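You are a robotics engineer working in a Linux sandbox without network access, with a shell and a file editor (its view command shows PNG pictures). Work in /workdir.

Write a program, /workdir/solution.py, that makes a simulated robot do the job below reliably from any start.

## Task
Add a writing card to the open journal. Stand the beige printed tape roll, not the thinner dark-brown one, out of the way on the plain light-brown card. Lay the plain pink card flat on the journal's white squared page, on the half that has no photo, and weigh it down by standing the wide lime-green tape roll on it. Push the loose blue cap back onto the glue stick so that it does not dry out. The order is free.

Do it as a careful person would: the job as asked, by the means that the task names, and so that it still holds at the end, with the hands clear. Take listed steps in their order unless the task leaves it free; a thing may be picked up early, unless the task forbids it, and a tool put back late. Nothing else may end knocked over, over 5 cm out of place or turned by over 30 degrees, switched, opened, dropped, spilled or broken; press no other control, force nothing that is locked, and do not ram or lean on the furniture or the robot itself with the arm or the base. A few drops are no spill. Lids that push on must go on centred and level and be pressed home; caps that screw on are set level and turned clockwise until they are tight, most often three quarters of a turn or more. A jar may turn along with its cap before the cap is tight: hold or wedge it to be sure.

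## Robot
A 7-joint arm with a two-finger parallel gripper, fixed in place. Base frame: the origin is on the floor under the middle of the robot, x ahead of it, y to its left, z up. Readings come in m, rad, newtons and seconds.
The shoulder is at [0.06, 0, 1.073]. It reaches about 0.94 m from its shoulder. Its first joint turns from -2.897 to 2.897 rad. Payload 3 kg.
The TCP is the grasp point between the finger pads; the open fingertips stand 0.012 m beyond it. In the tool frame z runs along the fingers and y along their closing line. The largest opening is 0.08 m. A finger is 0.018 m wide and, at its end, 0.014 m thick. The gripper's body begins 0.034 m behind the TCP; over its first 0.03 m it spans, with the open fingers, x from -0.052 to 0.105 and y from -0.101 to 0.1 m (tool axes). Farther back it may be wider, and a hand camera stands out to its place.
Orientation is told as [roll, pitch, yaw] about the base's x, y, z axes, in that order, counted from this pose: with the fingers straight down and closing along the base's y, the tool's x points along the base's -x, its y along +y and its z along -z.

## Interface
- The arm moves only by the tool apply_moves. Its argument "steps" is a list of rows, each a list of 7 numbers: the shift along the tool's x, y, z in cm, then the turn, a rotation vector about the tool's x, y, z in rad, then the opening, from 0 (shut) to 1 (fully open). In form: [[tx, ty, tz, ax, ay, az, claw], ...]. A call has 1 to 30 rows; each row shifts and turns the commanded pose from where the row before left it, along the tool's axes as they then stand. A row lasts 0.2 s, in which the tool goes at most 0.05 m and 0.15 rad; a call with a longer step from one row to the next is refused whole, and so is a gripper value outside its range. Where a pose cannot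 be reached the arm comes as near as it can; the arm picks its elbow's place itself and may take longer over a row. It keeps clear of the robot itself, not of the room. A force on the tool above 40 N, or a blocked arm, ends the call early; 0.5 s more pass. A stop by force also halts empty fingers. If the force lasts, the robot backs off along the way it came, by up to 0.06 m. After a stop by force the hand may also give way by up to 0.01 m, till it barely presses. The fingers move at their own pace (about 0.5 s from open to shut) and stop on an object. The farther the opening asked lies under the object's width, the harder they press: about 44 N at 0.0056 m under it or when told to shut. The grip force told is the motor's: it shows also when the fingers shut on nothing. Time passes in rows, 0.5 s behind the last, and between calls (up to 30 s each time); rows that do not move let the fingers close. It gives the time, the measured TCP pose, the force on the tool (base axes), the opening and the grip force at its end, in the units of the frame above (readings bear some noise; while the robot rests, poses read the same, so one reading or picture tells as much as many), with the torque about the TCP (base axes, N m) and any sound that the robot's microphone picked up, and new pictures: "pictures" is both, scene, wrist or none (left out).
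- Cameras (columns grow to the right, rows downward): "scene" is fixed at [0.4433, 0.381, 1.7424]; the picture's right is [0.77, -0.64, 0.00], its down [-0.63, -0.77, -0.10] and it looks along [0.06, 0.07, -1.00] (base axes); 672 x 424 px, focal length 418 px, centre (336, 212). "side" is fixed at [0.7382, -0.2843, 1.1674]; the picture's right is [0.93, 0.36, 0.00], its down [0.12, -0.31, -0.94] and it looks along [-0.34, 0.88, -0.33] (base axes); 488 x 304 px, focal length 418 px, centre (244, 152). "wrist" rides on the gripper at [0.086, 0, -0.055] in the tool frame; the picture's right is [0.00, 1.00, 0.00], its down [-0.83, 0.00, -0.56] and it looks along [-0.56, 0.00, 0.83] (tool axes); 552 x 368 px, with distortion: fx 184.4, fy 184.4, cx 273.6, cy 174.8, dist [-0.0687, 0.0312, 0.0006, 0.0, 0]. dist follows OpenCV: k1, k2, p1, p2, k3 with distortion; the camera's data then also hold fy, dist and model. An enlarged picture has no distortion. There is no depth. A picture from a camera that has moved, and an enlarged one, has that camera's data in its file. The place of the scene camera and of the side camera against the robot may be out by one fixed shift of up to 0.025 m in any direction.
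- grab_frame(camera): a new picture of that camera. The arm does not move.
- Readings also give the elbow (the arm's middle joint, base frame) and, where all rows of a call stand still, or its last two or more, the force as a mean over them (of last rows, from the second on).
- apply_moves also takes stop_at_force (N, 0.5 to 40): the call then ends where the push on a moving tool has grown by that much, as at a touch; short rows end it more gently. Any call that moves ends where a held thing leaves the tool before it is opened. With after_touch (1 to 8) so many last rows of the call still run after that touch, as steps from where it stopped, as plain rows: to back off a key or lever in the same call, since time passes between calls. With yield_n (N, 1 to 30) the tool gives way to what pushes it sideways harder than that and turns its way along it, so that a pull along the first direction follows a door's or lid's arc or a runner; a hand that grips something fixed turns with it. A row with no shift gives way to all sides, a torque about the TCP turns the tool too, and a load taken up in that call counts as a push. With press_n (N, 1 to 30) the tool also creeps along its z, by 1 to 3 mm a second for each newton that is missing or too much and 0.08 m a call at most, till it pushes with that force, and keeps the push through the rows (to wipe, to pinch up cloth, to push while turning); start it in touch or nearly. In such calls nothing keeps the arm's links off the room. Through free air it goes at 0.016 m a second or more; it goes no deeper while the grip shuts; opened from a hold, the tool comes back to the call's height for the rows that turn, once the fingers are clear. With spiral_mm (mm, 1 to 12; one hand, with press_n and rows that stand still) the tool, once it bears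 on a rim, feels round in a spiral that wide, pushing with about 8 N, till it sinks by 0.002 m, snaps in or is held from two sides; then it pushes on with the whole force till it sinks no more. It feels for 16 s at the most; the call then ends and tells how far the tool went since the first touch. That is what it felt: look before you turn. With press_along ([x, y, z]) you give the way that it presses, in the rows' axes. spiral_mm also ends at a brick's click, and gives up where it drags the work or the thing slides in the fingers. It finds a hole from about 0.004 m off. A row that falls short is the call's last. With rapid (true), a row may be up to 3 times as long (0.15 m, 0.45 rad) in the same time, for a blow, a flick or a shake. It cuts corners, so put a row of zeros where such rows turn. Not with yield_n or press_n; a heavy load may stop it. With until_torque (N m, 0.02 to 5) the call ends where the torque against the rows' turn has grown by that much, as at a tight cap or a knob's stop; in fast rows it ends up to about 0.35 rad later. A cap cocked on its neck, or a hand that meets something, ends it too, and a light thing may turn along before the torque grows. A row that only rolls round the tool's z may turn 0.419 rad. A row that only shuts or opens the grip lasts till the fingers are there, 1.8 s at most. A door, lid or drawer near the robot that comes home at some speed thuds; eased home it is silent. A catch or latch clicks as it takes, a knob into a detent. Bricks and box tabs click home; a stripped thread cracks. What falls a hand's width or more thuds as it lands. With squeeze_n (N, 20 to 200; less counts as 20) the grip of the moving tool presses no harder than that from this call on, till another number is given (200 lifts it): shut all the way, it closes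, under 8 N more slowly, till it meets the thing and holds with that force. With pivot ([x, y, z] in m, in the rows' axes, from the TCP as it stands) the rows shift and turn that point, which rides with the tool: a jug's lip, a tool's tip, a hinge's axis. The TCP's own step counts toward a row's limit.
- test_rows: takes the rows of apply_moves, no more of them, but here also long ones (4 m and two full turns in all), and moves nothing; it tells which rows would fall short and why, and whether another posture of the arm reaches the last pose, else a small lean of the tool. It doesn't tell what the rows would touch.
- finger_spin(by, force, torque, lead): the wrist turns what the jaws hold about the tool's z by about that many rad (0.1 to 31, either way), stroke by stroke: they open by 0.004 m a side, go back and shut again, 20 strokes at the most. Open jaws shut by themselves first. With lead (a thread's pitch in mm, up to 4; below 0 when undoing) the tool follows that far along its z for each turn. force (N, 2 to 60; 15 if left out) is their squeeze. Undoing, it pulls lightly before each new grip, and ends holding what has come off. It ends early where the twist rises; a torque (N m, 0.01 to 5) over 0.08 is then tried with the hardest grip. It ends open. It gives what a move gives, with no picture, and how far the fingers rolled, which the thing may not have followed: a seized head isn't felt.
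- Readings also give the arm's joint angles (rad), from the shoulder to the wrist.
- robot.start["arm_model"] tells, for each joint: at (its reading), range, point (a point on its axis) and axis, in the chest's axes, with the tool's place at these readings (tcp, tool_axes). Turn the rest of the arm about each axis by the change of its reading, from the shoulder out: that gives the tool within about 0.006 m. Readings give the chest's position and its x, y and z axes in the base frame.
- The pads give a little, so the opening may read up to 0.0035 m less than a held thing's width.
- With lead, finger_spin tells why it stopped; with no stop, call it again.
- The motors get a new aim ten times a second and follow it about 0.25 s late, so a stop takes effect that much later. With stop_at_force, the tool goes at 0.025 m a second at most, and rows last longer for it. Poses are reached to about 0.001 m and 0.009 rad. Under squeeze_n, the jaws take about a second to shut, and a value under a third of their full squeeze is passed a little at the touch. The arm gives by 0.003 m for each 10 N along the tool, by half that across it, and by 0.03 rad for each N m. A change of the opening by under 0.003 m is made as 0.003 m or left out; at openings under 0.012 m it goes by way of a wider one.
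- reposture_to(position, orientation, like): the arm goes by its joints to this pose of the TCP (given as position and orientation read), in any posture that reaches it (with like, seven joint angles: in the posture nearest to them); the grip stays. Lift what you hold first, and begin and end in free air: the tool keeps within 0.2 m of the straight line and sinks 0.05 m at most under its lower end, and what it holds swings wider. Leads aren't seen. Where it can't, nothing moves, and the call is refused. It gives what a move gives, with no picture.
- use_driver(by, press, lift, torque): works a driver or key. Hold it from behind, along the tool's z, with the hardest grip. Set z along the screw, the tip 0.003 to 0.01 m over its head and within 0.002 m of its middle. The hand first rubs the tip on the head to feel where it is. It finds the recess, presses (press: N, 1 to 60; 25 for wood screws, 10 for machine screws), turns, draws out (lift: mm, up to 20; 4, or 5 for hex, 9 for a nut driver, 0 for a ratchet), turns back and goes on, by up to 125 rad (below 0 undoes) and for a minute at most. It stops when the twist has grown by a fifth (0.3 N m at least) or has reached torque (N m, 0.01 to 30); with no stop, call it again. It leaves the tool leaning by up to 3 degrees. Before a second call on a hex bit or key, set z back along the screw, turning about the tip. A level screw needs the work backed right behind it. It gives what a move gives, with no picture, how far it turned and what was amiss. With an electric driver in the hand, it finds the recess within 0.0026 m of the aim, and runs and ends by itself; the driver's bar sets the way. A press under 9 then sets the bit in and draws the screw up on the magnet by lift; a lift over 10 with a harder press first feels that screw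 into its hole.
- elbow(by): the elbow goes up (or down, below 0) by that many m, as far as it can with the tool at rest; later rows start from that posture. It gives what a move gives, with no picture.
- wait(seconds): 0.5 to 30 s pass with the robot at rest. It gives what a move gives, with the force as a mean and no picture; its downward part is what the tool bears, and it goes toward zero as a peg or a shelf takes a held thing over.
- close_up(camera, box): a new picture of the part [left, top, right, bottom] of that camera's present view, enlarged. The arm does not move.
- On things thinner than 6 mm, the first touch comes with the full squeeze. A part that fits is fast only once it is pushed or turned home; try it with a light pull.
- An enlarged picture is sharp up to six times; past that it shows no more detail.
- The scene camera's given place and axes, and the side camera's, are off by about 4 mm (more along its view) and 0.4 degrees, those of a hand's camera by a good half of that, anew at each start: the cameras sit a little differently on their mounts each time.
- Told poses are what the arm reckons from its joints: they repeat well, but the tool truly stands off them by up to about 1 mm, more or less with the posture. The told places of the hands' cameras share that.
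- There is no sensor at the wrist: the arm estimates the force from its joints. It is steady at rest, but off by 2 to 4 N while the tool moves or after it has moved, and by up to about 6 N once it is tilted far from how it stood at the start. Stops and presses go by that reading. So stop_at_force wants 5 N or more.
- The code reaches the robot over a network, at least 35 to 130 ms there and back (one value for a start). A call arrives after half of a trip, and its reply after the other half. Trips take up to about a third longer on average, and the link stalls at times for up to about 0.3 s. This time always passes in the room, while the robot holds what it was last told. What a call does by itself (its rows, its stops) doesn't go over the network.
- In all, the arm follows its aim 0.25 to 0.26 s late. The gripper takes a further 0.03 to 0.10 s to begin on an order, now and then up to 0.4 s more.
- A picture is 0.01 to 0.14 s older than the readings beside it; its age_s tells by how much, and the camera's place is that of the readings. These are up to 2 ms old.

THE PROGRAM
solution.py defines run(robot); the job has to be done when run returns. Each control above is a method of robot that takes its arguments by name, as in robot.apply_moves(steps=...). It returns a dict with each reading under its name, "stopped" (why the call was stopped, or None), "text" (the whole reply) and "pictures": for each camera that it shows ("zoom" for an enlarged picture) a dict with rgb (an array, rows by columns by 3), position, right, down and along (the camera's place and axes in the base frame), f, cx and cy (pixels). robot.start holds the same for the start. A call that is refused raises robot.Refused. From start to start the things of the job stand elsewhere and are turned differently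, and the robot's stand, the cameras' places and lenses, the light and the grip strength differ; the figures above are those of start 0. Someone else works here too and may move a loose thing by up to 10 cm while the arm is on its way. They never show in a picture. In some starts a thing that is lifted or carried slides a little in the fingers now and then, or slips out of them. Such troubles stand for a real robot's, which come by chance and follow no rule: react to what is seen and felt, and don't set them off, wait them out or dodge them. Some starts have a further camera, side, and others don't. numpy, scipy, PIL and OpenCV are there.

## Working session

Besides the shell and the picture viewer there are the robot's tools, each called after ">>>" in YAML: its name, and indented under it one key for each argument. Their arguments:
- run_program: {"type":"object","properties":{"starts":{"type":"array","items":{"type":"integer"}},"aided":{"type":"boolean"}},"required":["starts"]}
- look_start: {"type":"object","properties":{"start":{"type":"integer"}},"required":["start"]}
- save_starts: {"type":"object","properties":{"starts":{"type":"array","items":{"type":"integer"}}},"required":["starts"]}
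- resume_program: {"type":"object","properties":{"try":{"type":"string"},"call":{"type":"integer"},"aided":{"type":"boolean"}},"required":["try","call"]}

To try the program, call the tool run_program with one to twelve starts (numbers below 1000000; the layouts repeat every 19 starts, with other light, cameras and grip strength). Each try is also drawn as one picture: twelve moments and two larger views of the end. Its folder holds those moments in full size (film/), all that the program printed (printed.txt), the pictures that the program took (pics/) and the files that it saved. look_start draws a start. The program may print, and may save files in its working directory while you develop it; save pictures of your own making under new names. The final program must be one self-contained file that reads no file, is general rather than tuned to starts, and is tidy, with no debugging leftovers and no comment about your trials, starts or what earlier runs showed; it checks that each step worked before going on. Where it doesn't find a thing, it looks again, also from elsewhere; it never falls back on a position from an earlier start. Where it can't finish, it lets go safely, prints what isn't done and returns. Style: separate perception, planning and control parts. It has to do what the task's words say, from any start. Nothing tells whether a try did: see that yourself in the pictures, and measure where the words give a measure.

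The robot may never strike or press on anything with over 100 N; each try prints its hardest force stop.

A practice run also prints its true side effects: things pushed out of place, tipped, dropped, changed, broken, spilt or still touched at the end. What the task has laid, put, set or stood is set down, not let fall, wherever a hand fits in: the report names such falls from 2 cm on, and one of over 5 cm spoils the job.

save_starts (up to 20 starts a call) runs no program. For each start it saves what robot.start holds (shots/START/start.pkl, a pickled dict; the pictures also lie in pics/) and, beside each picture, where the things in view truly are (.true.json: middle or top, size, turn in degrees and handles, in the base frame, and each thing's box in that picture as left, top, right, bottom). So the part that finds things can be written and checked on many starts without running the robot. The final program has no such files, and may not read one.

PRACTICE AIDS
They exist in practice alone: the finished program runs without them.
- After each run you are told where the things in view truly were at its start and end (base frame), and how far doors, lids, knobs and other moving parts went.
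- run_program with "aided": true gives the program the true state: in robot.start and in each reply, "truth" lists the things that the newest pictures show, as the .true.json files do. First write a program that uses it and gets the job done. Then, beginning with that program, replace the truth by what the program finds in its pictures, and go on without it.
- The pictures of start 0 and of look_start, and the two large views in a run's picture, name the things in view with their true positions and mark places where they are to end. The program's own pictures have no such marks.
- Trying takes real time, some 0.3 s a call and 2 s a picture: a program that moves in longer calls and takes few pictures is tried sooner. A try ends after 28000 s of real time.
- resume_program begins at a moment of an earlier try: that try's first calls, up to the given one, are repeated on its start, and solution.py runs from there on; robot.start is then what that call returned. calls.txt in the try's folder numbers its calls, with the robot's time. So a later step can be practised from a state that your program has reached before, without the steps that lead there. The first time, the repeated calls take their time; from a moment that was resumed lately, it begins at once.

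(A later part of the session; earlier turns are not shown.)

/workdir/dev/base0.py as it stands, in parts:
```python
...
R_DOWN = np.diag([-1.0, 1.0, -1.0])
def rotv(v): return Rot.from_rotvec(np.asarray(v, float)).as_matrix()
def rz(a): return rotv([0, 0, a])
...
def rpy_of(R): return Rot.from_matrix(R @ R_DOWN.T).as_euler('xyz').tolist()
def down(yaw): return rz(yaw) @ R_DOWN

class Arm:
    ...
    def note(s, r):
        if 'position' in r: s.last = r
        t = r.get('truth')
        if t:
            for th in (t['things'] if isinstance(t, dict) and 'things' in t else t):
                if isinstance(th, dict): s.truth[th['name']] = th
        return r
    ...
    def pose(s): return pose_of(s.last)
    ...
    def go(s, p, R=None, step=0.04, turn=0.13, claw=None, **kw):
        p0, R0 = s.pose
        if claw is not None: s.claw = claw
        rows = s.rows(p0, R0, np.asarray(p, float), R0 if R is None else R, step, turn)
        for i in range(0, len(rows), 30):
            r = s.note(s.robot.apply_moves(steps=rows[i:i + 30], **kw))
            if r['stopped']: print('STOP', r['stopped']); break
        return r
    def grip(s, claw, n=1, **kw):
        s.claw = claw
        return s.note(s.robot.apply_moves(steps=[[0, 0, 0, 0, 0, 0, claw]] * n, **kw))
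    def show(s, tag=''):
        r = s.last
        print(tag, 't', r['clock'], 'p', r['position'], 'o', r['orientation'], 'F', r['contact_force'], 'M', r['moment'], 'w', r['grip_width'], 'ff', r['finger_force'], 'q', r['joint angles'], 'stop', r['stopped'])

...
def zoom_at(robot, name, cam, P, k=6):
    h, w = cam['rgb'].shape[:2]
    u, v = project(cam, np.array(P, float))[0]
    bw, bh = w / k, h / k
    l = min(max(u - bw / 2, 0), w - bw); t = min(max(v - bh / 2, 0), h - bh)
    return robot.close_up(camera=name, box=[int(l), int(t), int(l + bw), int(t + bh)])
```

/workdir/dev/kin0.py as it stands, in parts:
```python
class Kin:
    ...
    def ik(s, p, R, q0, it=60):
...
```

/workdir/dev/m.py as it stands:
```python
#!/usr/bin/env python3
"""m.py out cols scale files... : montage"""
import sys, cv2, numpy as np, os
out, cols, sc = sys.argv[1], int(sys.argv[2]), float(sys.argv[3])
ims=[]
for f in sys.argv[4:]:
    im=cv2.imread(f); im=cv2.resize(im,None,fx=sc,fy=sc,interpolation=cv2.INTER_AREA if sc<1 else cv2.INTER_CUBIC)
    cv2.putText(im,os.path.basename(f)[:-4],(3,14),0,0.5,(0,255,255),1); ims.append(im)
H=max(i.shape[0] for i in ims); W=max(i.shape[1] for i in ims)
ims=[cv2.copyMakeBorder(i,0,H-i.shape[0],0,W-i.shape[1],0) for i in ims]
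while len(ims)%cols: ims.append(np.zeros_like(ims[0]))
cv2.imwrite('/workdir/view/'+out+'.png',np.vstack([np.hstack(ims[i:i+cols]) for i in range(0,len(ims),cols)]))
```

>>> run_program:
  starts: [0]
  aided: true

```text
start 0: the program ran to its end; ended at 11 s after 7 calls; force stops 0; side effects: none; picture: runs/004_start0/film.png
truly, at the start (base frame, m): vintage label tape roll middle [0.449, 0.684, 0.767], turned -25.0 degrees; kraft journalling card middle [0.346, 0.486, 0.75], turned 51.0 degrees; pink journalling card middle [0.413, 0.318, 0.75], turned -154.0 degrees; squared page lower half top [0.471, 0.699, 0.754], turned 2.0 degrees; wide lime tape roll middle [0.209, 0.731, 0.766], turned 157.0 degrees; glue stick middle [0.759, 0.343, 0.79], turned 45.0 degrees
truly, at the end (base frame, m): vintage label tape roll middle [0.449, 0.684, 0.767], turned -25.0 degrees; kraft journalling card middle [0.346, 0.486, 0.75], turned 51.0 degrees; pink journalling card middle [0.468, 0.314, 0.75], turned -173.0 degrees; squared page lower half top [0.471, 0.699, 0.754], turned 2.0 degrees; wide lime tape roll middle [0.209, 0.731, 0.766], turned 157.0 degrees; glue stick middle [0.759, 0.343, 0.79], turned 45.0 degrees; glue cap middle [0.66, 0.49, 0.764], turned 0.0 degrees; bead page marker middle [0.521, 0.642, 0.755], turned to 0.4 degrees (shut -100.0, open 100.0); bead page marker middle [0.537, 0.643, 0.755], turned to 0.4 degrees (shut -100.0, open 100.0); pen cap middle [0.16, 0.549, 0.756], turned 2.0 degrees; black journal pen middle [0.106, 0.547, 0.755], turned 2.0 degrees
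truly, parts that move: bead page marker turns from -100 (shut) to 100 (open) degrees: 0.4 at the start, 0.4 to 0.4 on the way, 0.4 at the end; journal front cover turns from 0 (shut) to 180 (open) degrees: 180 at the start, 180 to 180 on the way, 180 at the end; squared page turns from 0 (shut) to 180 (open) degrees: 180 at the start, 180 to 180 on the way, 180 at the end; bead page marker turns from -100 (shut) to 100 (open) degrees: 0.4 at the start, 0.4 to 0.4 on the way, 0.4 at the end; bead page marker turns from -100 (shut) to 100 (open) degrees: 0.4 at the start, 0.4 to 0.4 on the way, 0.4 at the end
] o [0.003, -0.003, 0.452] F [-2.1, -1.4, 10.1] M [-0.22, 0.1, -0.02] w 0.0237 ff 0.5 q [0.646, 0.464, 0.098, 2.419, -0.164, 0.258, 0.438] stop stopped in row 7: the force on the tool changed by as much as was asked; the commanded pose now lies on the row's line, as far along as the tool got
clock: 6.2
position: [0.4049, 0.3358, 0.7625]
orientation: [0.003, -0.003, 0.452]
contact_force: [-2.1, -1.4, 10.1]
moment: [-0.22, 0.1, -0.02]
grip_width: 0.0237
finger_force: 0.5
joint angles: [0.646, 0.464, 0.098, 2.419, -0.164, 0.258, 0.438]
elbow: [0.2269, 0.136, 1.3189]
joints allow a turn about the tool's z of: [2.618, -4.712]
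chest position: [0.0001, 0.0, 1.073]
chest axes: [[1.0, 0.0, -0.0001], [0.0, 1.0, 0.0], [0.0001, 0.0, 1.0]]
stopped in row 7: the force on the tool changed by as much as was asked; the commanded pose now lies on the row's line, as far along as the tool got
 t 7.2 p [0.4049, 0.3358, 0.7625] o [0.003, -0.003, 0.452] F [0.4, 0.1, 1.9] M [-0.03, 0.06, 0.03] w 0.0237 ff 0.0 q [0.646, 0.464, 0.098, 2.419, -0.162, 0.258, 0.438] stop None
slid t 9.4 p [0.4301, 0.2865, 0.7623] o [0.002, -0.007, 0.002] F [0.7, 1.6, 7.2] M [-0.07, 0.37, 0.1] w 0.0234 ff 0.1 q [0.642, 0.442, 0.01, 2.466, -0.031, 0.225, 0.682] stop None
clock: 9.4
position: [0.4301, 0.2865, 0.7623]
orientation: [0.002, -0.007, 0.002]
contact_force: [0.7, 1.6, 7.2]
moment: [-0.07, 0.37, 0.1]
grip_width: 0.0234
finger_force: 0.1
joint angles: [0.642, 0.442, 0.01, 2.466, -0.031, 0.225, 0.682]
elbow: [0.227, 0.1269, 1.323]
joints allow a turn about the tool's z of: [2.269, -5.061]
chest position: [-0.0001, 0.0, 1.073]
chest axes: [[1.0, 0.0, 0.0001], [0.0, 1.0, 0.0], [-0.0001, 0.0, 1.0]]
CARD {'centre': [0.468, 0.315, 0.75], 'size': [0.076, 0.102, 0.0], 'yaw': -173.0, 'tilt': 0, 'foot_top_z': [0.75, 0.75]}
up t 10.5 p [0.4307, 0.2855, 0.8611] o [0.002, -0.005, 0.0] F [-1.5, 0.2, -0.7] M [-0.14, -0.02, -0.08] w 0.0237 ff 0.0 q [0.628, 0.155, 0.026, 2.513, -0.014, 0.468, 0.667] stop None
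CARD {'centre': [0.468, 0.314, 0.75], 'size': [0.076, 0.102, 0.0], 'yaw': -173.0, 'tilt': 0, 'foot_top_z': [0.75, 0.75]}
1 [ 0.59  1.03 -0.59  2.22  1.85  2.06 -1.46] [0.34 0.13 1.18]
1 [-0.98  1.2   0.78  2.26  0.9   0.89 -1.28] [ 0.28 -0.23  1.13]
1 [-0.42  0.91  0.32  2.22  1.33  1.33 -1.47] [ 0.34 -0.1   1.21]
1 [-1.03  1.25  0.81  2.27  0.83  0.84 -1.23] [ 0.27 -0.24  1.12]
-1 [ 0.13  0.88 -0.18  2.21  1.6   1.71  1.64] [0.35 0.02 1.21]
-1 [-0.67  1.    0.54  2.23  1.18  1.15  1.72] [ 0.32 -0.16  1.18]
```

```bash
cd /workdir; head -c 700 runs/004_start0/printed.txt; ls runs/004_start0/pics/*.png runs/004_start0/film; dev/m.py a 2 1 $(ls runs/004_start0/pics/*.png | tail -n +4 | grep -v side)
```

```text
CARD {'centre': [0.413, 0.318, 0.75], 'size': [0.076, 0.102, 0.0], 'yaw': -154.0, 'tilt': 0, 'foot_top_z': [0.75, 0.75]}
 t 2.4 p [0.4034, 0.3362, 0.8001] o [-0.002, 0.005, 0.454] F [-0.2, 0.6, 2.6] M [-0.15, -0.06, 0.17] w 0.0237 ff 0.0 q [0.623, 0.356, 0.131, 2.443, -0.131, 0.353, 0.415] stop None
 t 4.2 p [0.4048, 0.3361, 0.7674] o [0.003, -0.003, 0.452] F [-0.7, 0.0, 3.0] M [-0.02, -0.03, 0.01] w 0.0237 ff 0.1 q [0.642, 0.45, 0.103, 2.423, -0.159, 0.269, 0.435] stop None
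STOP stopped in row 7: the force on the tool changed by as much as was asked; the commanded pose now lies on the row's line, as far along as the tool got
touch t 6.2 p [0.4049, 0.3358, 0.7625] o [0.003, -0.003, 0.452] F runs/004_start0/pics/000_scene.png
runs/004_start0/pics/000_side.png
runs/004_start0/pics/000_wrist.png
runs/004_start0/pics/007_scene.png
runs/004_start0/pics/007_wrist.png
runs/004_start0/pics/008_scene.png
runs/004_start0/pics/008_wrist.png

runs/004_start0/film:
00_0s.png
01_0s.png
02_6s.png
03_6s.png
04_6s.png
05_9s.png
06_9s.png
07_11s.png
08_11s.png
09_11s.png
10_11s.png
11_11s.png
```

View /workdir/runs/004_start0/film.png

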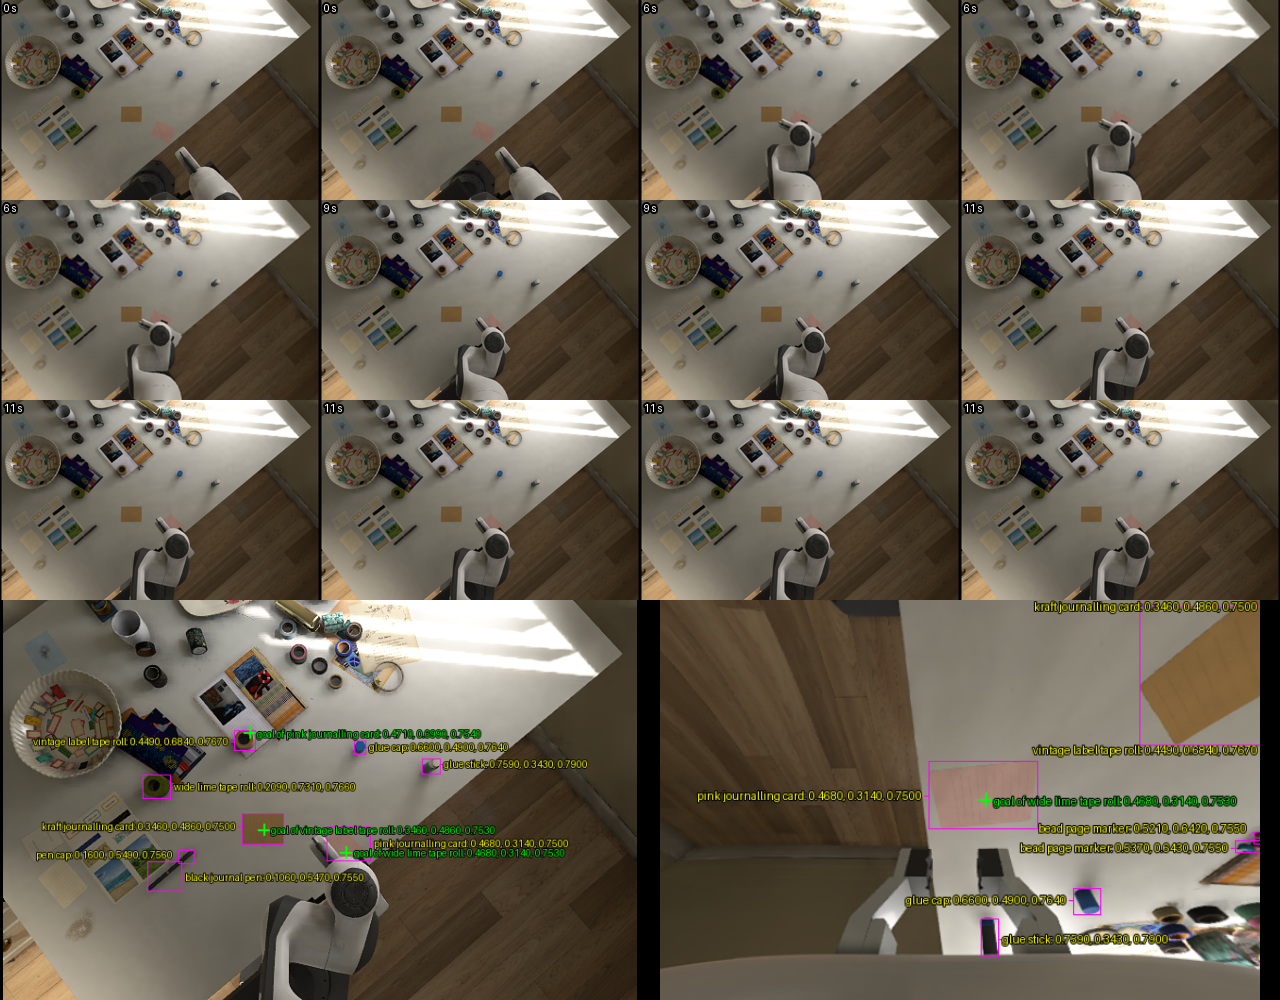

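```bash
cd /workdir/dev; cat > e2.py <<'E'
def card(a):
    t = a.truth['pink journalling card']; print('CARD', {k: v for k, v in t.items() if k not in ('name', 'box', 'size')})
    return np.array(t['centre']), math.radians(t['yaw'])
def run(robot):
    a = Arm(robot); k = Kin(robot.start)
    c, yaw = card(a)
    for h in (0.86, 0.80, 0.77):
        yaw = (yaw + math.pi / 2) % math.pi - math.pi / 2
        ax = np.array([-math.sin(yaw), math.cos(yaw), 0])
        p = c + 0.02 * ax
        a.go([p[0], p[1], h], down(yaw), claw=0.3, pictures='wrist'); c, yaw = card(a)
    r = a.go([p[0], p[1], 0.755], step=0.001, stop_at_force=5, pictures='wrist'); card(a)
    z = a.pose[0][2]
    goal = np.array([0.43, 0.25 + 0.016 + 0.02, z])
    r = a.go(goal, down(0), step=0.01, turn=0.06, press_n=5, pictures='wrist'); a.show('slid'); card(a)
    r = a.go(goal + [0, 0, 0.1], pictures='wrist'); c, yaw = card(a)
    zt = np.array([0, 1., 0]); yt = np.array([0, 0, 1.]); R = np.stack([np.cross(yt, zt), yt, zt], 1)
    a.go([c[0], 0.2, 0.95], claw=0.5)
    q = k.ik(np.array([c[0], 0.17, 0.90]), R, [0., 0.9, 0, 2.22, 1.6, 1.7, -1.47])
    r = a.note(robot.reposture_to(position=[c[0], 0.17, 0.90], orientation=rpy_of(R), like=q.tolist())); a.show('rep'); print(r['text'][-200:])
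    a.go([c[0], 0.17, 0.7505], R); a.go([c[0], 0.17, 0.7505], R, pictures='both'); a.show('low')
    a.go([c[0], c[1] - 0.051 + 0.012, 0.7505], R, step=0.015, pictures='both'); a.show('in'); card(a)
    a.grip(0, 2, pictures='both'); a.show('shut'); card(a)
    p = a.pose[0]
    a.go(p + [0, 0, 0.03], step=0.01); a.go(p + [0, 0, 0.15], pictures='both'); a.show('lift'); card(a)
E
cat base0.py kin0.py e2.py > ../solution.py
```

```text
(no output)
```

>>> run_program:
  starts: [0]
  aided: true

```text
start 0: the program ran to its end; ended at 23 s after 14 calls; force stops 1, the hardest at 40 N; side effects: card pink is still touched; picture: runs/005_start0/film.png
truly, at the start (base frame, m): vintage label tape roll middle [0.449, 0.684, 0.767], turned -25.0 degrees; kraft journalling card middle [0.346, 0.486, 0.75], turned 51.0 degrees; pink journalling card middle [0.413, 0.318, 0.75], turned -154.0 degrees; squared page lower half top [0.471, 0.699, 0.754], turned 2.0 degrees; wide lime tape roll middle [0.209, 0.731, 0.766], turned 157.0 degrees; glue stick middle [0.759, 0.343, 0.79], turned 45.0 degrees
truly, at the end (base frame, m): vintage label tape roll middle [0.449, 0.684, 0.767], turned -25.0 degrees; kraft journalling card middle [0.346, 0.486, 0.75], turned 51.0 degrees; pink journalling card middle [0.436, 0.296, 0.902], turned -169.0 degrees; squared page lower half top [0.471, 0.699, 0.754], turned 2.0 degrees; wide lime tape roll middle [0.209, 0.731, 0.766], turned 157.0 degrees; glue stick middle [0.759, 0.343, 0.79], turned 45.0 degrees; glue cap middle [0.66, 0.49, 0.764], turned 0.0 degrees; pen cap middle [0.16, 0.549, 0.756], turned 2.0 degrees
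truly, parts that move: bead page marker turns from -100 (shut) to 100 (open) degrees: 0.4 at the start, 0.4 to 0.4 on the way, 0.4 at the end; bead page marker turns from -100 (shut) to 100 (open) degrees: 0.4 at the start, 0.4 to 0.4 on the way, 0.4 at the end; squared page turns from 0 (shut) to 180 (open) degrees: 180 at the start, 180 to 180 on the way, 180 at the end; journal front cover turns from 0 (shut) to 180 (open) degrees: 180 at the start, 180 to 180 on the way, 180 at the end; checked page turns from 0 (shut) to 180 (open) degrees: -0 at the start, -0 to -0 on the way, -0 at the end; tea-stained page turns from 0 (shut) to 180 (open) degrees: -0 at the start, -0 to -0 on the way, -0 at the end; blue page turns from 0 (shut) to 180 (open) degrees: -0 at the start, -0 to -0 on the way, -0 at the end
'foot_top_z': [0.75, 0.75]}
CARD {'centre': [0.423, 0.365, 0.75], 'yaw': -154.0, 'tilt': 0, 'foot_top_z': [0.75, 0.75]}
CARD {'centre': [0.425, 0.372, 0.75], 'yaw': -154.0, 'tilt': 0, 'foot_top_z': [0.75, 0.75]}
STOP stopped in row 10: the force on the tool changed by as much as was asked; the commanded pose now lies on the row's line, as far along as the tool got
CARD {'centre': [0.425, 0.372, 0.75], 'yaw': -154.0, 'tilt': 0, 'foot_top_z': [0.75, 0.75]}
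slid t 9.1 p [0.4298, 0.2852, 0.7625] o [0.002, 0.0, -0.008] F [0.2, 1.9, 3.8] M [-0.09, 0.37, 0.03] w 0.0235 ff 0.1 q [0.634, 0.44, 0.017, 2.468, -0.028, 0.232, 0.684] stop None
CARD {'centre': [0.437, 0.296, 0.75], 'yaw': -169.0, 'tilt': 0, 'foot_top_z': [0.75, 0.75]}
CARD {'centre': [0.437, 0.295, 0.75], 'yaw': -169.0, 'tilt': 0, 'foot_top_z': [0.75, 0.75]}
rep t 14.8 p [0.4371, 0.1703, 0.9002] o [1.569, 0.002, 0.0] F [-1.3, 1.1, -1.5] M [-0.19, 0.16, 0.22] w 0.0396 ff 0.1 q [-0.024, 0.36, -0.077, 2.546, 1.484, 1.618, -1.335] stop None
ce: 0.1
joint angles: [-0.024, 0.36, -0.077, 2.546, 1.484, 1.618, -1.335]
elbow: [0.248, -0.011, 1.34]
chest position: [0.0, 0.0, 1.073]
chest axes: [[1.0, 0.0, 0.0], [0.0, 1.0, 0.0], [0.0, 0.0, 1.0]]
low t 17.0 p [0.4373, 0.17, 0.7506] o [1.573, -0.002, 0.0] F [0.1, -0.3, 0.6] M [-0.27, 0.07, 0.33] w 0.0396 ff 0.1 q [-0.033, 0.846, -0.059, 2.285, 1.501, 1.618, -1.564] stop None
STOP stopped in row 6: the force on the tool passed its limit at 40 N (the readings are from after the stop); the commanded pose is now the measured one
in t 18.8 p [0.4368, 0.2382, 0.7509] o [1.567, 0.005, 0.002] F [0.5, -0.4, 0.0] M [-0.24, -0.01, 0.35] w 0.0396 ff 0.0 q [0.035, 0.84, 0.044, 2.29, 1.632, 1.534, -1.557] stop stopped in row 6: the force on the tool passed its limit at 40 N (the readings are from after the stop); the commanded pose is now the measured one
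CARD {'centre': [0.437, 0.295, 0.75], 'yaw': -169.0, 'tilt': 0, 'foot_top_z': [0.75, 0.75]}
shut t 20.0 p [0.4368, 0.2381, 0.7509] o [1.567, 0.005, 0.002] F [0.1, -0.3, 0.0] M [-0.27, 0.0, 0.33] w 0.0 ff 41.7 q [0.035, 0.84, 0.044, 2.29, 1.632, 1.534, -1.557] stop None
CARD {'centre': [0.437, 0.295, 0.752], 'yaw': -169.0, 'tilt': 0, 'foot_top_z': [0.751, 0.752]}
lift t 22.7 p [0.4359, 0.238, 0.9012] o [1.564, 0.005, 0.001] F [0.7, 1.0, 2.4] M [-0.45, 0.21, 0.32] w 0.0 ff 41.4 q [0.012, 0.351, 0.075, 2.553, 1.642, 1.52, -1.328] stop None
CARD {'centre': [0.436, 0.296, 0.902], 'yaw': -169.0, 'tilt': 0, 'foot_top_z': [0.901, 0.902]}
```

```bash
cd /workdir/dev; cat > e3.py <<'E'
def T(a, n, pr=True):
    t = a.truth[n]
    if pr: print(n[:9], t.get('centre'), t.get('yaw'), t.get('tilt'), t.get('foot_top_z'))
    return np.array(t.get('centre', t.get('top')), float), math.radians(t['yaw'])
def lean(yaw, tilt): return rz(yaw) @ rotv([0, -tilt, 0]) @ R_DOWN
def flat(yaw, th):
    z = np.array([math.cos(yaw) * math.cos(th), math.sin(yaw) * math.cos(th), -math.sin(th)])
    y = np.array([math.cos(yaw) * math.sin(th), math.sin(yaw) * math.sin(th), math.cos(th)])
    return np.stack([np.cross(y, z), y, z], 1)
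def az(p): return math.atan2(p[1], p[0] - 0.06)
def pick(a, n, z, tilt):
    c, _ = T(a, n); R = lean(az(c), tilt)
    a.go([*a.pose[0][:2], 0.92]); a.go([c[0], c[1], 0.92], R, claw=1)
    for h in (0.84, 0.83, 0.82):
        a.go([c[0], c[1], h], R, pictures='wrist'); c, _ = T(a, n, False)
    a.go([c[0], c[1], z], R, step=0.015); a.grip(0, 2, squeeze_n=20); a.show('grip')
    a.go([c[0], c[1], z + 0.10], step=0.02, pictures='wrist'); T(a, n)
def put(a, n, p, z, tilt):
    R = lean(az(p), tilt)
    a.go([p[0], p[1], z + 0.1], R); a.go([p[0], p[1], z + 0.008], R, step=0.02)
    a.go([p[0], p[1], z - 0.004], R, step=0.002, stop_at_force=5); a.show('put')
    a.grip(1, 2); a.go([p[0], p[1], z + 0.1], R, step=0.02, pictures='wrist'); T(a, n)
PK = 'pink journalling card'
def run(robot):
    a = Arm(robot); k = Kin(robot.start)
    pick(a, 'vintage label tape roll', 0.754 + 0.019, 0.3)
    put(a, 'vintage label tape roll', T(a, 'kraft journalling card')[0], 0.769, 0.3)
    c, yaw = T(a, PK)
    for h in (0.86, 0.82, 0.80, 0.79, 0.78, 0.77):
        yaw = (yaw + math.pi / 2) % math.pi - math.pi / 2
        ax = np.array([-math.sin(yaw), math.cos(yaw), 0])
        p = c + 0.018 * ax
        a.go([p[0], p[1], h], down(yaw), claw=0.3, pictures='wrist'); c, yaw = T(a, PK, False)
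    T(a, PK)
    r = a.go([p[0], p[1], 0.755], step=0.001, stop_at_force=5)
    z = a.pose[0][2]
    goal = np.array([0.43, 0.25 + 0.016 + 0.018, z])
    r = a.go(goal, down(0), step=0.01, turn=0.06, press_n=5, pictures='wrist'); a.show('slid'); T(a, PK)
    r = a.go(goal + [0, 0, 0.1], pictures='wrist'); c, yaw = T(a, PK)
    R = flat(math.pi / 2, 0)
    a.go([c[0], 0.2, 0.95], claw=0.5)
    q = k.ik(np.array([c[0], 0.17, 0.90]), R, [0., 0.9, 0, 2.22, 1.6, 1.7, -1.47])
    r = a.note(robot.reposture_to(position=[c[0], 0.17, 0.90], orientation=rpy_of(R), like=q.tolist()))
    a.go([c[0], 0.17, 0.7505], R); a.go([c[0], 0.17, 0.7505], R)
    a.go([c[0], min(c[1] - 0.051 + 0.008, 0.232), 0.7505], R, step=0.015, pictures='both'); a.show('in'); T(a, PK)
    a.grip(0, 2, pictures='both'); T(a, PK)
    p = a.pose[0]
    a.go(p + [0, 0, 0.03], step=0.01); a.go(p + [0, 0, 0.15], pictures='both'); c, _ = T(a, PK)
    L = c[1] + 0.051 - a.pose[0][1]; print('L', L)
    pg, py = T(a, 'squared page lower half'); yaw = py + math.pi / 2
    u = np.array([math.cos(yaw), math.sin(yaw), 0]); w = np.array([0, 0, 1.])
    far = pg + 0.051 * u
    th = math.radians(43); R = flat(yaw, th); tcp = far - L * R[:, 2]
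    a.go(tcp + 0.08 * w, R); a.go(tcp + 0.01 * w, R, step=0.02); a.go(tcp + 0.001 * w, R, step=0.005, pictures='both'); a.show('edge'); T(a, PK)
    op = 0.03
    a.grip(op / 0.08, 2, pictures='both'); T(a, PK)
    d = 0.102 - L + 0.012
    for th, gam, dd in ((52, 28, d), (60, 20, d), (65, 14, d * 0.7), (67, 9, d * 0.3), (67, 6, 0), (67, 6, -0.01)):
        R = flat(yaw, math.radians(th)); g = math.radians(gam)
        near = far + 0.102 * (-u * math.cos(g) + w * math.sin(g))
        tcp = near + (dd - 0.012) * R[:, 2] + op / 2 * R[:, 1]
        if dd < 0: tcp = a.pose[0] - 0.015 * u
        a.go(tcp, R, step=0.005, turn=0.06, pictures='both'); T(a, PK)
    a.go(a.pose[0] + 0.1 * w, pictures='both'); T(a, PK)
    pick(a, 'wide lime tape roll', 0.75 + 0.022, 0.3)
    put(a, 'wide lime tape roll', T(a, PK)[0], 0.754 + 0.022, 0.3)
E
sed -i "s/print(tag, 't'.*/print(tag, r['clock'], r['position'], r['orientation'], 'F', r['contact_force'], 'w', r['grip_width'], r['finger_force'])/; s/print('STOP', r\['stopped'\])/print('STOP', r['stopped'][:70])/" base0.py
cat base0.py kin0.py e3.py > ../solution.py
```

```text
(no output)
```

>>> run_program:
  starts: [0]
  aided: true

```text
start 0: the program ran to its end; ended at 81 s after 54 calls; force stops 0; side effects: none; picture: runs/006_start0/film.png
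truly, at the start (base frame, m): vintage label tape roll middle [0.449, 0.684, 0.767], turned -25.0 degrees; kraft journalling card middle [0.346, 0.486, 0.75], turned 51.0 degrees; pink journalling card middle [0.413, 0.318, 0.75], turned -154.0 degrees; squared page lower half top [0.471, 0.699, 0.754], turned 2.0 degrees; wide lime tape roll middle [0.209, 0.731, 0.766], turned 157.0 degrees; glue stick middle [0.759, 0.343, 0.79], turned 45.0 degrees
truly, at the end (base frame, m): vintage label tape roll middle [0.347, 0.486, 0.763], turned -26.0 degrees; kraft journalling card middle [0.346, 0.486, 0.75], turned 51.0 degrees; pink journalling card middle [0.467, 0.711, 0.755], turned -168.0 degrees; squared page lower half top [0.471, 0.699, 0.754], turned 2.0 degrees; wide lime tape roll middle [0.468, 0.71, 0.771], turned 139.0 degrees; glue stick middle [0.759, 0.343, 0.79], turned 45.0 degrees; squared page middle [0.471, 0.755, 0.754], turned to 180.0 degrees (shut 0.0, open 180.0); journal front cover middle [0.47, 0.755, 0.752], turned to 180.0 degrees (shut 0.0, open 180.0); bead page marker middle [0.521, 0.642, 0.755], turned to 0.4 degrees (shut -100.0, open 100.0); bedroom photo middle [0.467, 0.801, 0.755], turned 0.0 degrees; bead page marker middle [0.537, 0.643, 0.755], turned to 0.4 degrees (shut -100.0, open 100.0); checked page middle [0.568, 0.758, 0.757], turned to -0.0 degrees (shut 0.0, open 180.0); tea-stained page middle [0.57, 0.758, 0.756], turned to -0.0 degrees (shut 0.0, open 180.0); blue page middle [0.572, 0.759, 0.755], turned to -0.0 degrees (shut 0.0, open 180.0); journal middle [0.574, 0.759, 0.752], turned 2.0 degrees; lake photo middle [0.569, 0.8, 0.757], turned -1.0 degrees
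truly, parts that move: squared page turns from 0 (shut) to 180 (open) degrees: 180 at the start, 180 to 180 on the way, 180 at the end; journal front cover turns from 0 (shut) to 180 (open) degrees: 180 at the start, 180 to 180 on the way, 180 at the end; bead page marker turns from -100 (shut) to 100 (open) degrees: 0.4 at the start, 0.4 to 0.4 on the way, 0.4 at the end; checked page turns from 0 (shut) to 180 (open) degrees: -0 at the start, -0 to -0 on the way, -0 at the end; tea-stained page turns from 0 (shut) to 180 (open) degrees: -0 at the start, -0 to -0 on the way, -0 at the end; blue page turns from 0 (shut) to 180 (open) degrees: -0 at the start, -0 to -0 on the way, -0 at the end; bead page marker turns from -100 (shut) to 100 (open) degrees: 0.4 at the start, 0.4 to 0.4 on the way, 0.4 at the end; bead page marker turns from -100 (shut) to 100 (open) degrees: 0.4 at the start, 0.4 to 0.4 on the way, 0.4 at the end
vintage l [0.449, 0.684, 0.767] -25.0 0 [0.754, 0.779]
grip 11.5 [0.4483, 0.6838, 0.7727] [-0.002, -0.302, 1.061] F [0.0, -0.9, 1.7] w 0.0465 18.1
vintage l [0.45, 0.684, 0.867] -25.0 0 [0.854, 0.879]
kraft jou [0.346, 0.486, 0.75] 51.0 0 [0.75, 0.75]
STOP stopped in row 7: the force on the tool changed by as much as was aske
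put 18.9 [0.3461, 0.4863, 0.7689] [0.002, -0.298, 1.04] F [-0.3, -1.4, 3.5] w 0.0465 17.4
vintage l [0.347, 0.486, 0.763] -26.0 0 [0.75, 0.775]
pink jour [0.413, 0.318, 0.75] -154.0 0 [0.75, 0.75]
pink jour [0.413, 0.318, 0.75] -154.0 0 [0.75, 0.75]
STOP stopped in row 10: the force on the tool changed by as much as was ask
slid 32.3 [0.4299, 0.284, 0.7626] [-0.003, -0.001, 0.002] F [-1.4, 0.7, 5.6] w 0.0239 0.1
pink jour [0.429, 0.289, 0.75] -163.0 0 [0.75, 0.75]
pink jour [0.429, 0.289, 0.75] -163.0 0 [0.75, 0.75]
in 41.7 [0.4285, 0.2316, 0.7505] [1.569, 0.002, -0.002] F [0.6, 0.8, 0.7] w 0.0399 0.0
pink jour [0.429, 0.289, 0.75] -163.0 0 [0.75, 0.75]
pink jour [0.429, 0.289, 0.751] -163.0 0 [0.75, 0.751]
pink jour [0.429, 0.288, 0.901] -164.0 0 [0.9, 0.901]
L 0.10749999999999996
squared p None 2.0 None None
edge 52.1 [0.4711, 0.6712, 0.8282] [0.819, 0.0, 0.036] F [-0.9, -1.0, 3.2] w 0.0006 3.6
pink jour [0.471, 0.719, 0.791] -165.0 37 [0.755, 0.827]
pink jour [0.471, 0.716, 0.783] -160.0 33 [0.755, 0.811]
pink jour [0.467, 0.711, 0.755] -168.0 0 [0.754, 0.755]
pink jour [0.467, 0.711, 0.755] -168.0 0 [0.754, 0.755]
pink jour [0.467, 0.711, 0.755] -168.0 0 [0.754, 0.755]
pink jour [0.467, 0.711, 0.755] -168.0 0 [0.754, 0.755]
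pink jour [0.467, 0.711, 0.755] -168.0 0 [0.754, 0.755]
pink jour [0.467, 0.711, 0.755] -168.0 0 [0.754, 0.755]
pink jour [0.467, 0.711, 0.755] -168.0 0 [0.754, 0.755]
wide lime [0.209, 0.731, 0.766] 157.0 0 [0.75, 0.783]
grip 70.9 [0.2084, 0.7312, 0.7718] [0.0, -0.298, 1.367] F [0.8, -1.5, 3.6] w 0.0557 17.5
wide lime [0.21, 0.729, 0.866] 157.0 0 [0.85, 0.882]
pink jour [0.467, 0.711, 0.755] -168.0 0 [0.754, 0.755]
STOP stopped in row 7: the force on the tool changed by as much as was aske
put 78.4 [0.4673, 0.7108, 0.7766] [0.002, -0.3, 1.05] F [0.2, -0.8, 3.6] w 0.0554 16.9
wide lime [0.468, 0.71, 0.771] 139.0 0 [0.755, 0.787]
```

```bash
cd /workdir/dev; python3 - <<'E'
s=open('e3.py').read()
open('common.py','w').write(s[:s.index('def run(robot)')])
E
cat > e4.py <<'E'
def run(robot):
    a = Arm(robot); k = Kin(robot.start)
    c, yaw = T(a, PK)
    for h in (0.86, 0.82, 0.80, 0.79):
        a.go([c[0], c[1], h], down(0), claw=0.3, pictures='wrist'); c, yaw = T(a, PK, False)
    sgn = 1
    for claw, f, st in ((0.3, 2, .01), (0.3, 5, .01), (0.3, 10, .01), (0.3, 18, .01), (0.3, 5, .003), (0.3, 10, .003), (0.0, 5, .01), (0.0, 10, .01), (0.0, 2, .003), (0.3, 0, .01)):
        c, yaw = T(a, PK, False)
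        yaw = (yaw + math.pi / 2) % math.pi - math.pi / 2
        a.go([c[0], c[1], 0.768], down(yaw), claw=claw); a.grip(claw, 2)
        p = a.pose[0]
        a.note(robot.apply_moves(steps=[[0, 0, 0.1, 0, 0, 0, claw]] * 12, stop_at_force=5))
        if f: a.grip(claw, 5, press_n=f)
        p0 = a.pose[0]; F0 = a.last['contact_force']
        kw = dict(press_n=f) if f else {}
        a.go(p0 + [0.05 * sgn, 0, 0], step=st, **kw); p1 = a.pose[0]; F = a.last['contact_force']
        a.go(p1 + [0, 0, 0.03], pictures='wrist'); c1, y1 = T(a, PK, False)
        print(claw, f, st, 'tool', (p1 - p0).round(4), 'z', p0[2], 'card', (c1 - c).round(3), round(math.degrees((y1 - yaw + math.pi / 2) % math.pi - math.pi / 2)), F0, F)
        sgn = -sgn
E
sed -i "s/print('STOP', r\['stopped'\]\[:70\]); //" base0.py
cat base0.py kin0.py common.py e4.py > ../solution.py
```

```text
(no output)
```

>>> run_program:
  starts: [0]
  aided: true

```text
start 0: the program ran to its end; ended at 87 s after 63 calls; force stops 1, the hardest at 40 N; side effects: none; picture: runs/007_start0/film.png
truly, at the start (base frame, m): vintage label tape roll middle [0.449, 0.684, 0.767], turned -25.0 degrees; kraft journalling card middle [0.346, 0.486, 0.75], turned 51.0 degrees; pink journalling card middle [0.413, 0.318, 0.75], turned -154.0 degrees; squared page lower half top [0.471, 0.699, 0.754], turned 2.0 degrees; wide lime tape roll middle [0.209, 0.731, 0.766], turned 157.0 degrees; glue stick middle [0.759, 0.343, 0.79], turned 45.0 degrees
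truly, at the end (base frame, m): vintage label tape roll middle [0.449, 0.684, 0.767], turned -25.0 degrees; kraft journalling card middle [0.346, 0.486, 0.75], turned 51.0 degrees; pink journalling card middle [0.361, 0.326, 0.75], turned -153.0 degrees; squared page lower half top [0.471, 0.699, 0.754], turned 2.0 degrees; wide lime tape roll middle [0.209, 0.731, 0.766], turned 157.0 degrees; glue stick middle [0.759, 0.343, 0.79], turned 45.0 degrees; pen cap middle [0.16, 0.549, 0.756], turned 2.0 degrees; black journal pen middle [0.106, 0.547, 0.755], turned 2.0 degrees; meadow sticker photo middle [0.077, 0.616, 0.751], turned 0.0 degrees; glue cap middle [0.66, 0.49, 0.764], turned 0.0 degrees; beach sticker photo middle [-0.007, 0.616, 0.751], turned 0.0 degrees; floral washi strip middle [0.08, 0.692, 0.751], turned 1.0 degrees
truly, parts that move: bead page marker turns from -100 (shut) to 100 (open) degrees: 0.4 at the start, 0.4 to 0.4 on the way, 0.4 at the end; bead page marker turns from -100 (shut) to 100 (open) degrees: 0.4 at the start, 0.4 to 0.4 on the way, 0.4 at the end; squared page turns from 0 (shut) to 180 (open) degrees: 180 at the start, 180 to 180 on the way, 180 at the end; journal front cover turns from 0 (shut) to 180 (open) degrees: 180 at the start, 180 to 180 on the way, 180 at the end
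pink jour [0.413, 0.318, 0.75] -154.0 0 [0.75, 0.75]
0.3 2 0.01 tool [ 0.0491 -0.0003 -0.0001] z 0.7625 card [0.002 0.    0.   ] 0 [1.4, -0.2, 2.1] [-0.5, -0.3, 2.3]
0.3 5 0.01 tool [-0.0506  0.0014  0.    ] z 0.7625 card [-0.027  0.001  0.   ] 0 [-1.0, -1.2, 5.0] [4.1, -2.6, 6.3]
0.3 10 0.01 tool [0.0496 0.0009 0.0001] z 0.7623 card [0.039 0.002 0.   ] 0 [0.9, -1.6, 9.3] [-4.7, 0.5, 9.6]
0.3 18 0.01 tool [-0.046   0.0012 -0.0003] z 0.7623 card [-0.045  0.001  0.   ] 0 [-3.4, -3.8, 17.3] [9.1, -1.4, 19.1]
0.3 5 0.003 tool [ 0.0499 -0.0005  0.    ] z 0.7627 card [0.043 0.001 0.   ] 0 [0.5, -0.7, 4.1] [-2.0, 0.6, 3.1]
0.3 10 0.003 tool [-0.0477  0.0009 -0.0001] z 0.7624 card [-0.047  0.001  0.   ] 0 [-1.2, -1.1, 8.5] [4.1, -0.1, 12.3]
0.0 5 0.01 tool [ 0.0496 -0.0003  0.0001] z 0.7625 card [0.03  0.002 0.   ] 1 [-1.0, -2.5, 4.4] [-3.2, -0.5, 5.6]
0.0 10 0.01 tool [-0.0474  0.0008 -0.0001] z 0.7624 card [-0.046  0.001  0.   ] 0 [-0.4, -4.0, 9.5] [6.6, -2.4, 10.1]
0.0 2 0.003 tool [ 0.0099 -0.0007  0.0001] z 0.7628 card [ 0.    -0.001  0.   ] 0 [-1.3, -1.6, 1.4] [-0.7, -2.6, 2.8]
0.3 0 0.01 tool [-0.05   -0.0005  0.0001] z 0.7627 card [-0.001  0.     0.   ] 0 [1.0, -2.6, 3.4] [3.8, -0.8, 1.7]
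```

```bash
cd /workdir/dev; cat > e5.py <<'E'
GS, GC = 'glue stick', 'glue cap'
def run(robot):
    a = Arm(robot); k = Kin(robot.start)
    g, _ = T(a, GS)
    # side look at the stick
    yaw = az(g); R = lean(yaw, 0.9)
    a.go([g[0] - 0.06 * math.cos(yaw), g[1] - 0.06 * math.sin(yaw), 0.95], down(yaw))
    r = a.go([g[0] - 0.06 * math.cos(yaw), g[1] - 0.06 * math.sin(yaw), 0.865], R, pictures='wrist'); g, _ = T(a, GS)
    zoom_at(robot, 'wrist', r['pictures']['wrist'], g, 2.5)
    a.go([g[0], g[1], 0.95], down(yaw)); a.go([0.66, 0.49, 0.95], pictures='wrist')
    pick(a, GC, 0.75 + 0.02, 0.15)
    c, _ = T(a, GC); print('in hand', c - a.pose[0]); 
    r = robot.grab_frame(camera='wrist'); zoom_at(robot, 'wrist', r['pictures']['wrist'], c, 3)
    R = lean(az(g), 0.15)
    for h in (0.90, 0.89, 0.88, 0.87):
        a.go([g[0], g[1], h], R, pictures='wrist'); g, _ = T(a, GS, False)
    r = a.go([g[0], g[1], 0.856], R, step=0.01); r = a.go([g[0], g[1], 0.856], R, pictures='wrist'); T(a, GC); T(a, GS)
    zoom_at(robot, 'wrist', r['pictures']['wrist'], g + [0, 0, 0.04], 3)
    for i in range(8):
        r = a.go(a.pose[0] + [0, 0, -0.004], R, step=0.002, stop_at_force=6); a.show('dn')
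        if r['stopped']: break
    r = a.note(robot.grab_frame(camera='wrist')); zoom_at(robot, 'wrist', r['pictures']['wrist'], g + [0, 0, 0.04], 3); T(a, GC)
    dn = (R.T @ [0, 0, -1.]).tolist()
    for f in (8, 12, 16, 20, 25, 30):
        r = a.grip(0, 6, press_n=f, press_along=dn, squeeze_n=40, pictures='wrist'); a.show('press%d' % f); T(a, GC); print([l for l in r['text'].split('\n') if 'sound' in l or 'click' in l])
    a.grip(1, 2); r = a.go(a.pose[0] + [0, 0, 0.03], pictures='wrist'); T(a, GC); T(a, GS)
    zoom_at(robot, 'wrist', r['pictures']['wrist'], g + [0, 0, 0.04], 3)
E
cat base0.py kin0.py common.py e5.py > ../solution.py
```

```text
(no output)
```

>>> run_program:
  starts: [0]
  aided: true

```text
start 0: the program ran to its end; ended at 48 s after 41 calls; force stops 0; side effects: none; picture: runs/008_start0/film.png
truly, at the start (base frame, m): vintage label tape roll middle [0.449, 0.684, 0.767], turned -25.0 degrees; kraft journalling card middle [0.346, 0.486, 0.75], turned 51.0 degrees; pink journalling card middle [0.413, 0.318, 0.75], turned -154.0 degrees; squared page lower half top [0.471, 0.699, 0.754], turned 2.0 degrees; wide lime tape roll middle [0.209, 0.731, 0.766], turned 157.0 degrees; glue stick middle [0.759, 0.343, 0.79], turned 45.0 degrees
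truly, at the end (base frame, m): vintage label tape roll middle [0.449, 0.684, 0.767], turned -25.0 degrees; kraft journalling card middle [0.346, 0.486, 0.75], turned 51.0 degrees; pink journalling card middle [0.413, 0.318, 0.75], turned -154.0 degrees; squared page lower half top [0.471, 0.699, 0.754], turned 2.0 degrees; wide lime tape roll middle [0.209, 0.731, 0.766], turned 157.0 degrees; glue stick middle [0.761, 0.345, 0.79], turned 44.0 degrees; glue cap middle [0.761, 0.345, 0.829], turned -13.0 degrees; double-sided tape roll middle [0.838, 0.588, 0.754], turned -93.0 degrees; small kraft tape roll middle [0.723, 0.66, 0.756], turned -78.0 degrees; playground photo middle [0.808, 0.661, 0.751], its own corners [[0.78, 0.599, 0.751], [0.856, 0.613, 0.751], [0.835, 0.723, 0.751], [0.76, 0.709, 0.751]], 100% lying open; botanical book page middle [0.828, 0.658, 0.75], its own corners [[0.79, 0.57, 0.75], [0.908, 0.605, 0.75], [0.866, 0.747, 0.75], [0.748, 0.712, 0.75]], 100% lying open; navy tape roll middle [0.794, 0.715, 0.757], turned 16.0 degrees; poem page middle [0.906, 0.685, 0.751], its own corners [[0.795, 0.633, 0.751], [0.935, 0.566, 0.75], [1.015, 0.737, 0.763], [0.878, 0.805, 0.75]], 100% lying open; black tape roll middle [0.717, 0.719, 0.756], turned -125.0 degrees; charcoal tape roll middle [0.842, 0.732, 0.761], turned 63.0 degrees; peach paper sheet middle [0.857, 0.734, 0.75], its own corners [[0.809, 0.635, 0.75], [0.942, 0.664, 0.75], [0.906, 0.833, 0.75], [0.772, 0.805, 0.75]], 100% lying open
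truly, parts that move: bead page marker turns from -100 (shut) to 100 (open) degrees: 0.4 at the start, 0.4 to 0.4 on the way, 0.4 at the end; bead page marker turns from -100 (shut) to 100 (open) degrees: 0.4 at the start, 0.4 to 0.4 on the way, 0.4 at the end; bead page marker turns from -100 (shut) to 100 (open) degrees: 0.4 at the start, 0.4 to 0.4 on the way, 0.4 at the end; blue page turns from 0 (shut) to 180 (open) degrees: -0 at the start, -0 to -0 on the way, -0 at the end
glue stic [0.759, 0.343, 0.79] 45.0 0 [0.75, 0.831]
glue stic [0.759, 0.343, 0.79] 45.0 0 [0.75, 0.831]
glue cap [0.66, 0.49, 0.764] 0.0 0 [0.75, 0.778]
grip 17.9 [0.6592, 0.4898, 0.7697] [-0.007, -0.148, 0.681] F [0.2, 1.4, 2.7] w 0.0265 17.1
glue cap [0.661, 0.49, 0.865] 0.0 0 [0.851, 0.879]
glue cap [0.661, 0.49, 0.865] 0.0 0 [0.851, 0.879]
in hand [ 0.0003  0.0003 -0.0054]
glue cap [0.759, 0.343, 0.85] -13.0 0 [0.836, 0.864]
glue stic [0.759, 0.343, 0.79] 45.0 0 [0.75, 0.831]
dn 26.6 [0.7586, 0.343, 0.8522] [0.0, -0.149, 0.456] F [0.3, -0.3, 4.2] w 0.0265 16.8
dn 27.7 [0.7585, 0.3429, 0.8485] [-0.009, -0.152, 0.457] F [-0.6, 0.3, 2.7] w 0.0265 17.1
dn 28.9 [0.7583, 0.3434, 0.8444] [0.0, -0.148, 0.455] F [-0.3, -0.3, 2.2] w 0.0265 17.1
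dn 30.0 [0.7584, 0.3435, 0.8397] [0.0, -0.148, 0.455] F [-0.5, -0.9, 3.7] w 0.0265 17.1
dn 31.2 [0.7585, 0.3435, 0.8367] [0.003, -0.155, 0.455] F [0.4, -0.7, 2.6] w 0.0265 17.7
dn 32.3 [0.7596, 0.3438, 0.8361] [0.0, -0.15, 0.455] F [-1.1, -1.1, 7.1] w 0.0265 17.8
dn 33.5 [0.7592, 0.3436, 0.8359] [0.0, -0.154, 0.456] F [-1.4, -1.3, 12.0] w 0.0265 17.5
dn 34.7 [0.7602, 0.3442, 0.8348] [0.0, -0.157, 0.455] F [-2.4, -0.8, 15.5] w 0.0265 17.3
glue cap [0.761, 0.344, 0.829] -13.0 1 [0.815, 0.844]
press8 36.5 [0.7597, 0.3438, 0.8348] [0.003, -0.155, 0.456] F [1.7, -0.5, 7.3] w 0.026 41.9
glue cap [0.76, 0.343, 0.829] -13.0 1 [0.815, 0.844]
[]
press12 38.3 [0.76, 0.3441, 0.8348] [0.003, -0.152, 0.455] F [-0.5, -2.0, 11.7] w 0.026 41.8
glue cap [0.761, 0.344, 0.829] -13.0 1 [0.815, 0.844]
[]
press16 40.0 [0.7601, 0.3442, 0.8348] [0.003, -0.155, 0.455] F [-1.3, -2.4, 16.5] w 0.026 42.3
glue cap [0.761, 0.344, 0.829] -13.0 1 [0.815, 0.844]
[]
press20 41.8 [0.7601, 0.3442, 0.8348] [0.003, -0.157, 0.455] F [-2.4, -2.8, 21.0] w 0.026 42.9
glue cap [0.761, 0.344, 0.829] -13.0 1 [0.815, 0.844]
[]
press25 43.5 [0.7606, 0.3444, 0.8348] [0.003, -0.155, 0.455] F [-3.9, -3.7, 25.2] w 0.026 42.7
glue cap [0.761, 0.344, 0.829] -13.0 1 [0.815, 0.844]
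[]
press30 45.3 [0.7615, 0.3445, 0.8348] [0.004, -0.159, 0.455] F [-5.3, -3.3, 30.1] w 0.026 42.3
glue cap [0.762, 0.344, 0.829] -13.0 1 [0.815, 0.844]
[]
glue cap [0.761, 0.345, 0.829] -13.0 0 [0.815, 0.843]
glue stic [0.761, 0.345, 0.79] 44.0 0 [0.75, 0.831]
```

```bash
cd /workdir; ls runs/008_start0/pics/*zoom.png; dev/m.py a 3 0.9 $(ls runs/008_start0/pics/*zoom.png)
```

```text
runs/008_start0/pics/003_zoom.png
runs/008_start0/pics/018_zoom.png
runs/008_start0/pics/026_zoom.png
runs/008_start0/pics/038_zoom.png
runs/008_start0/pics/049_zoom.png
```

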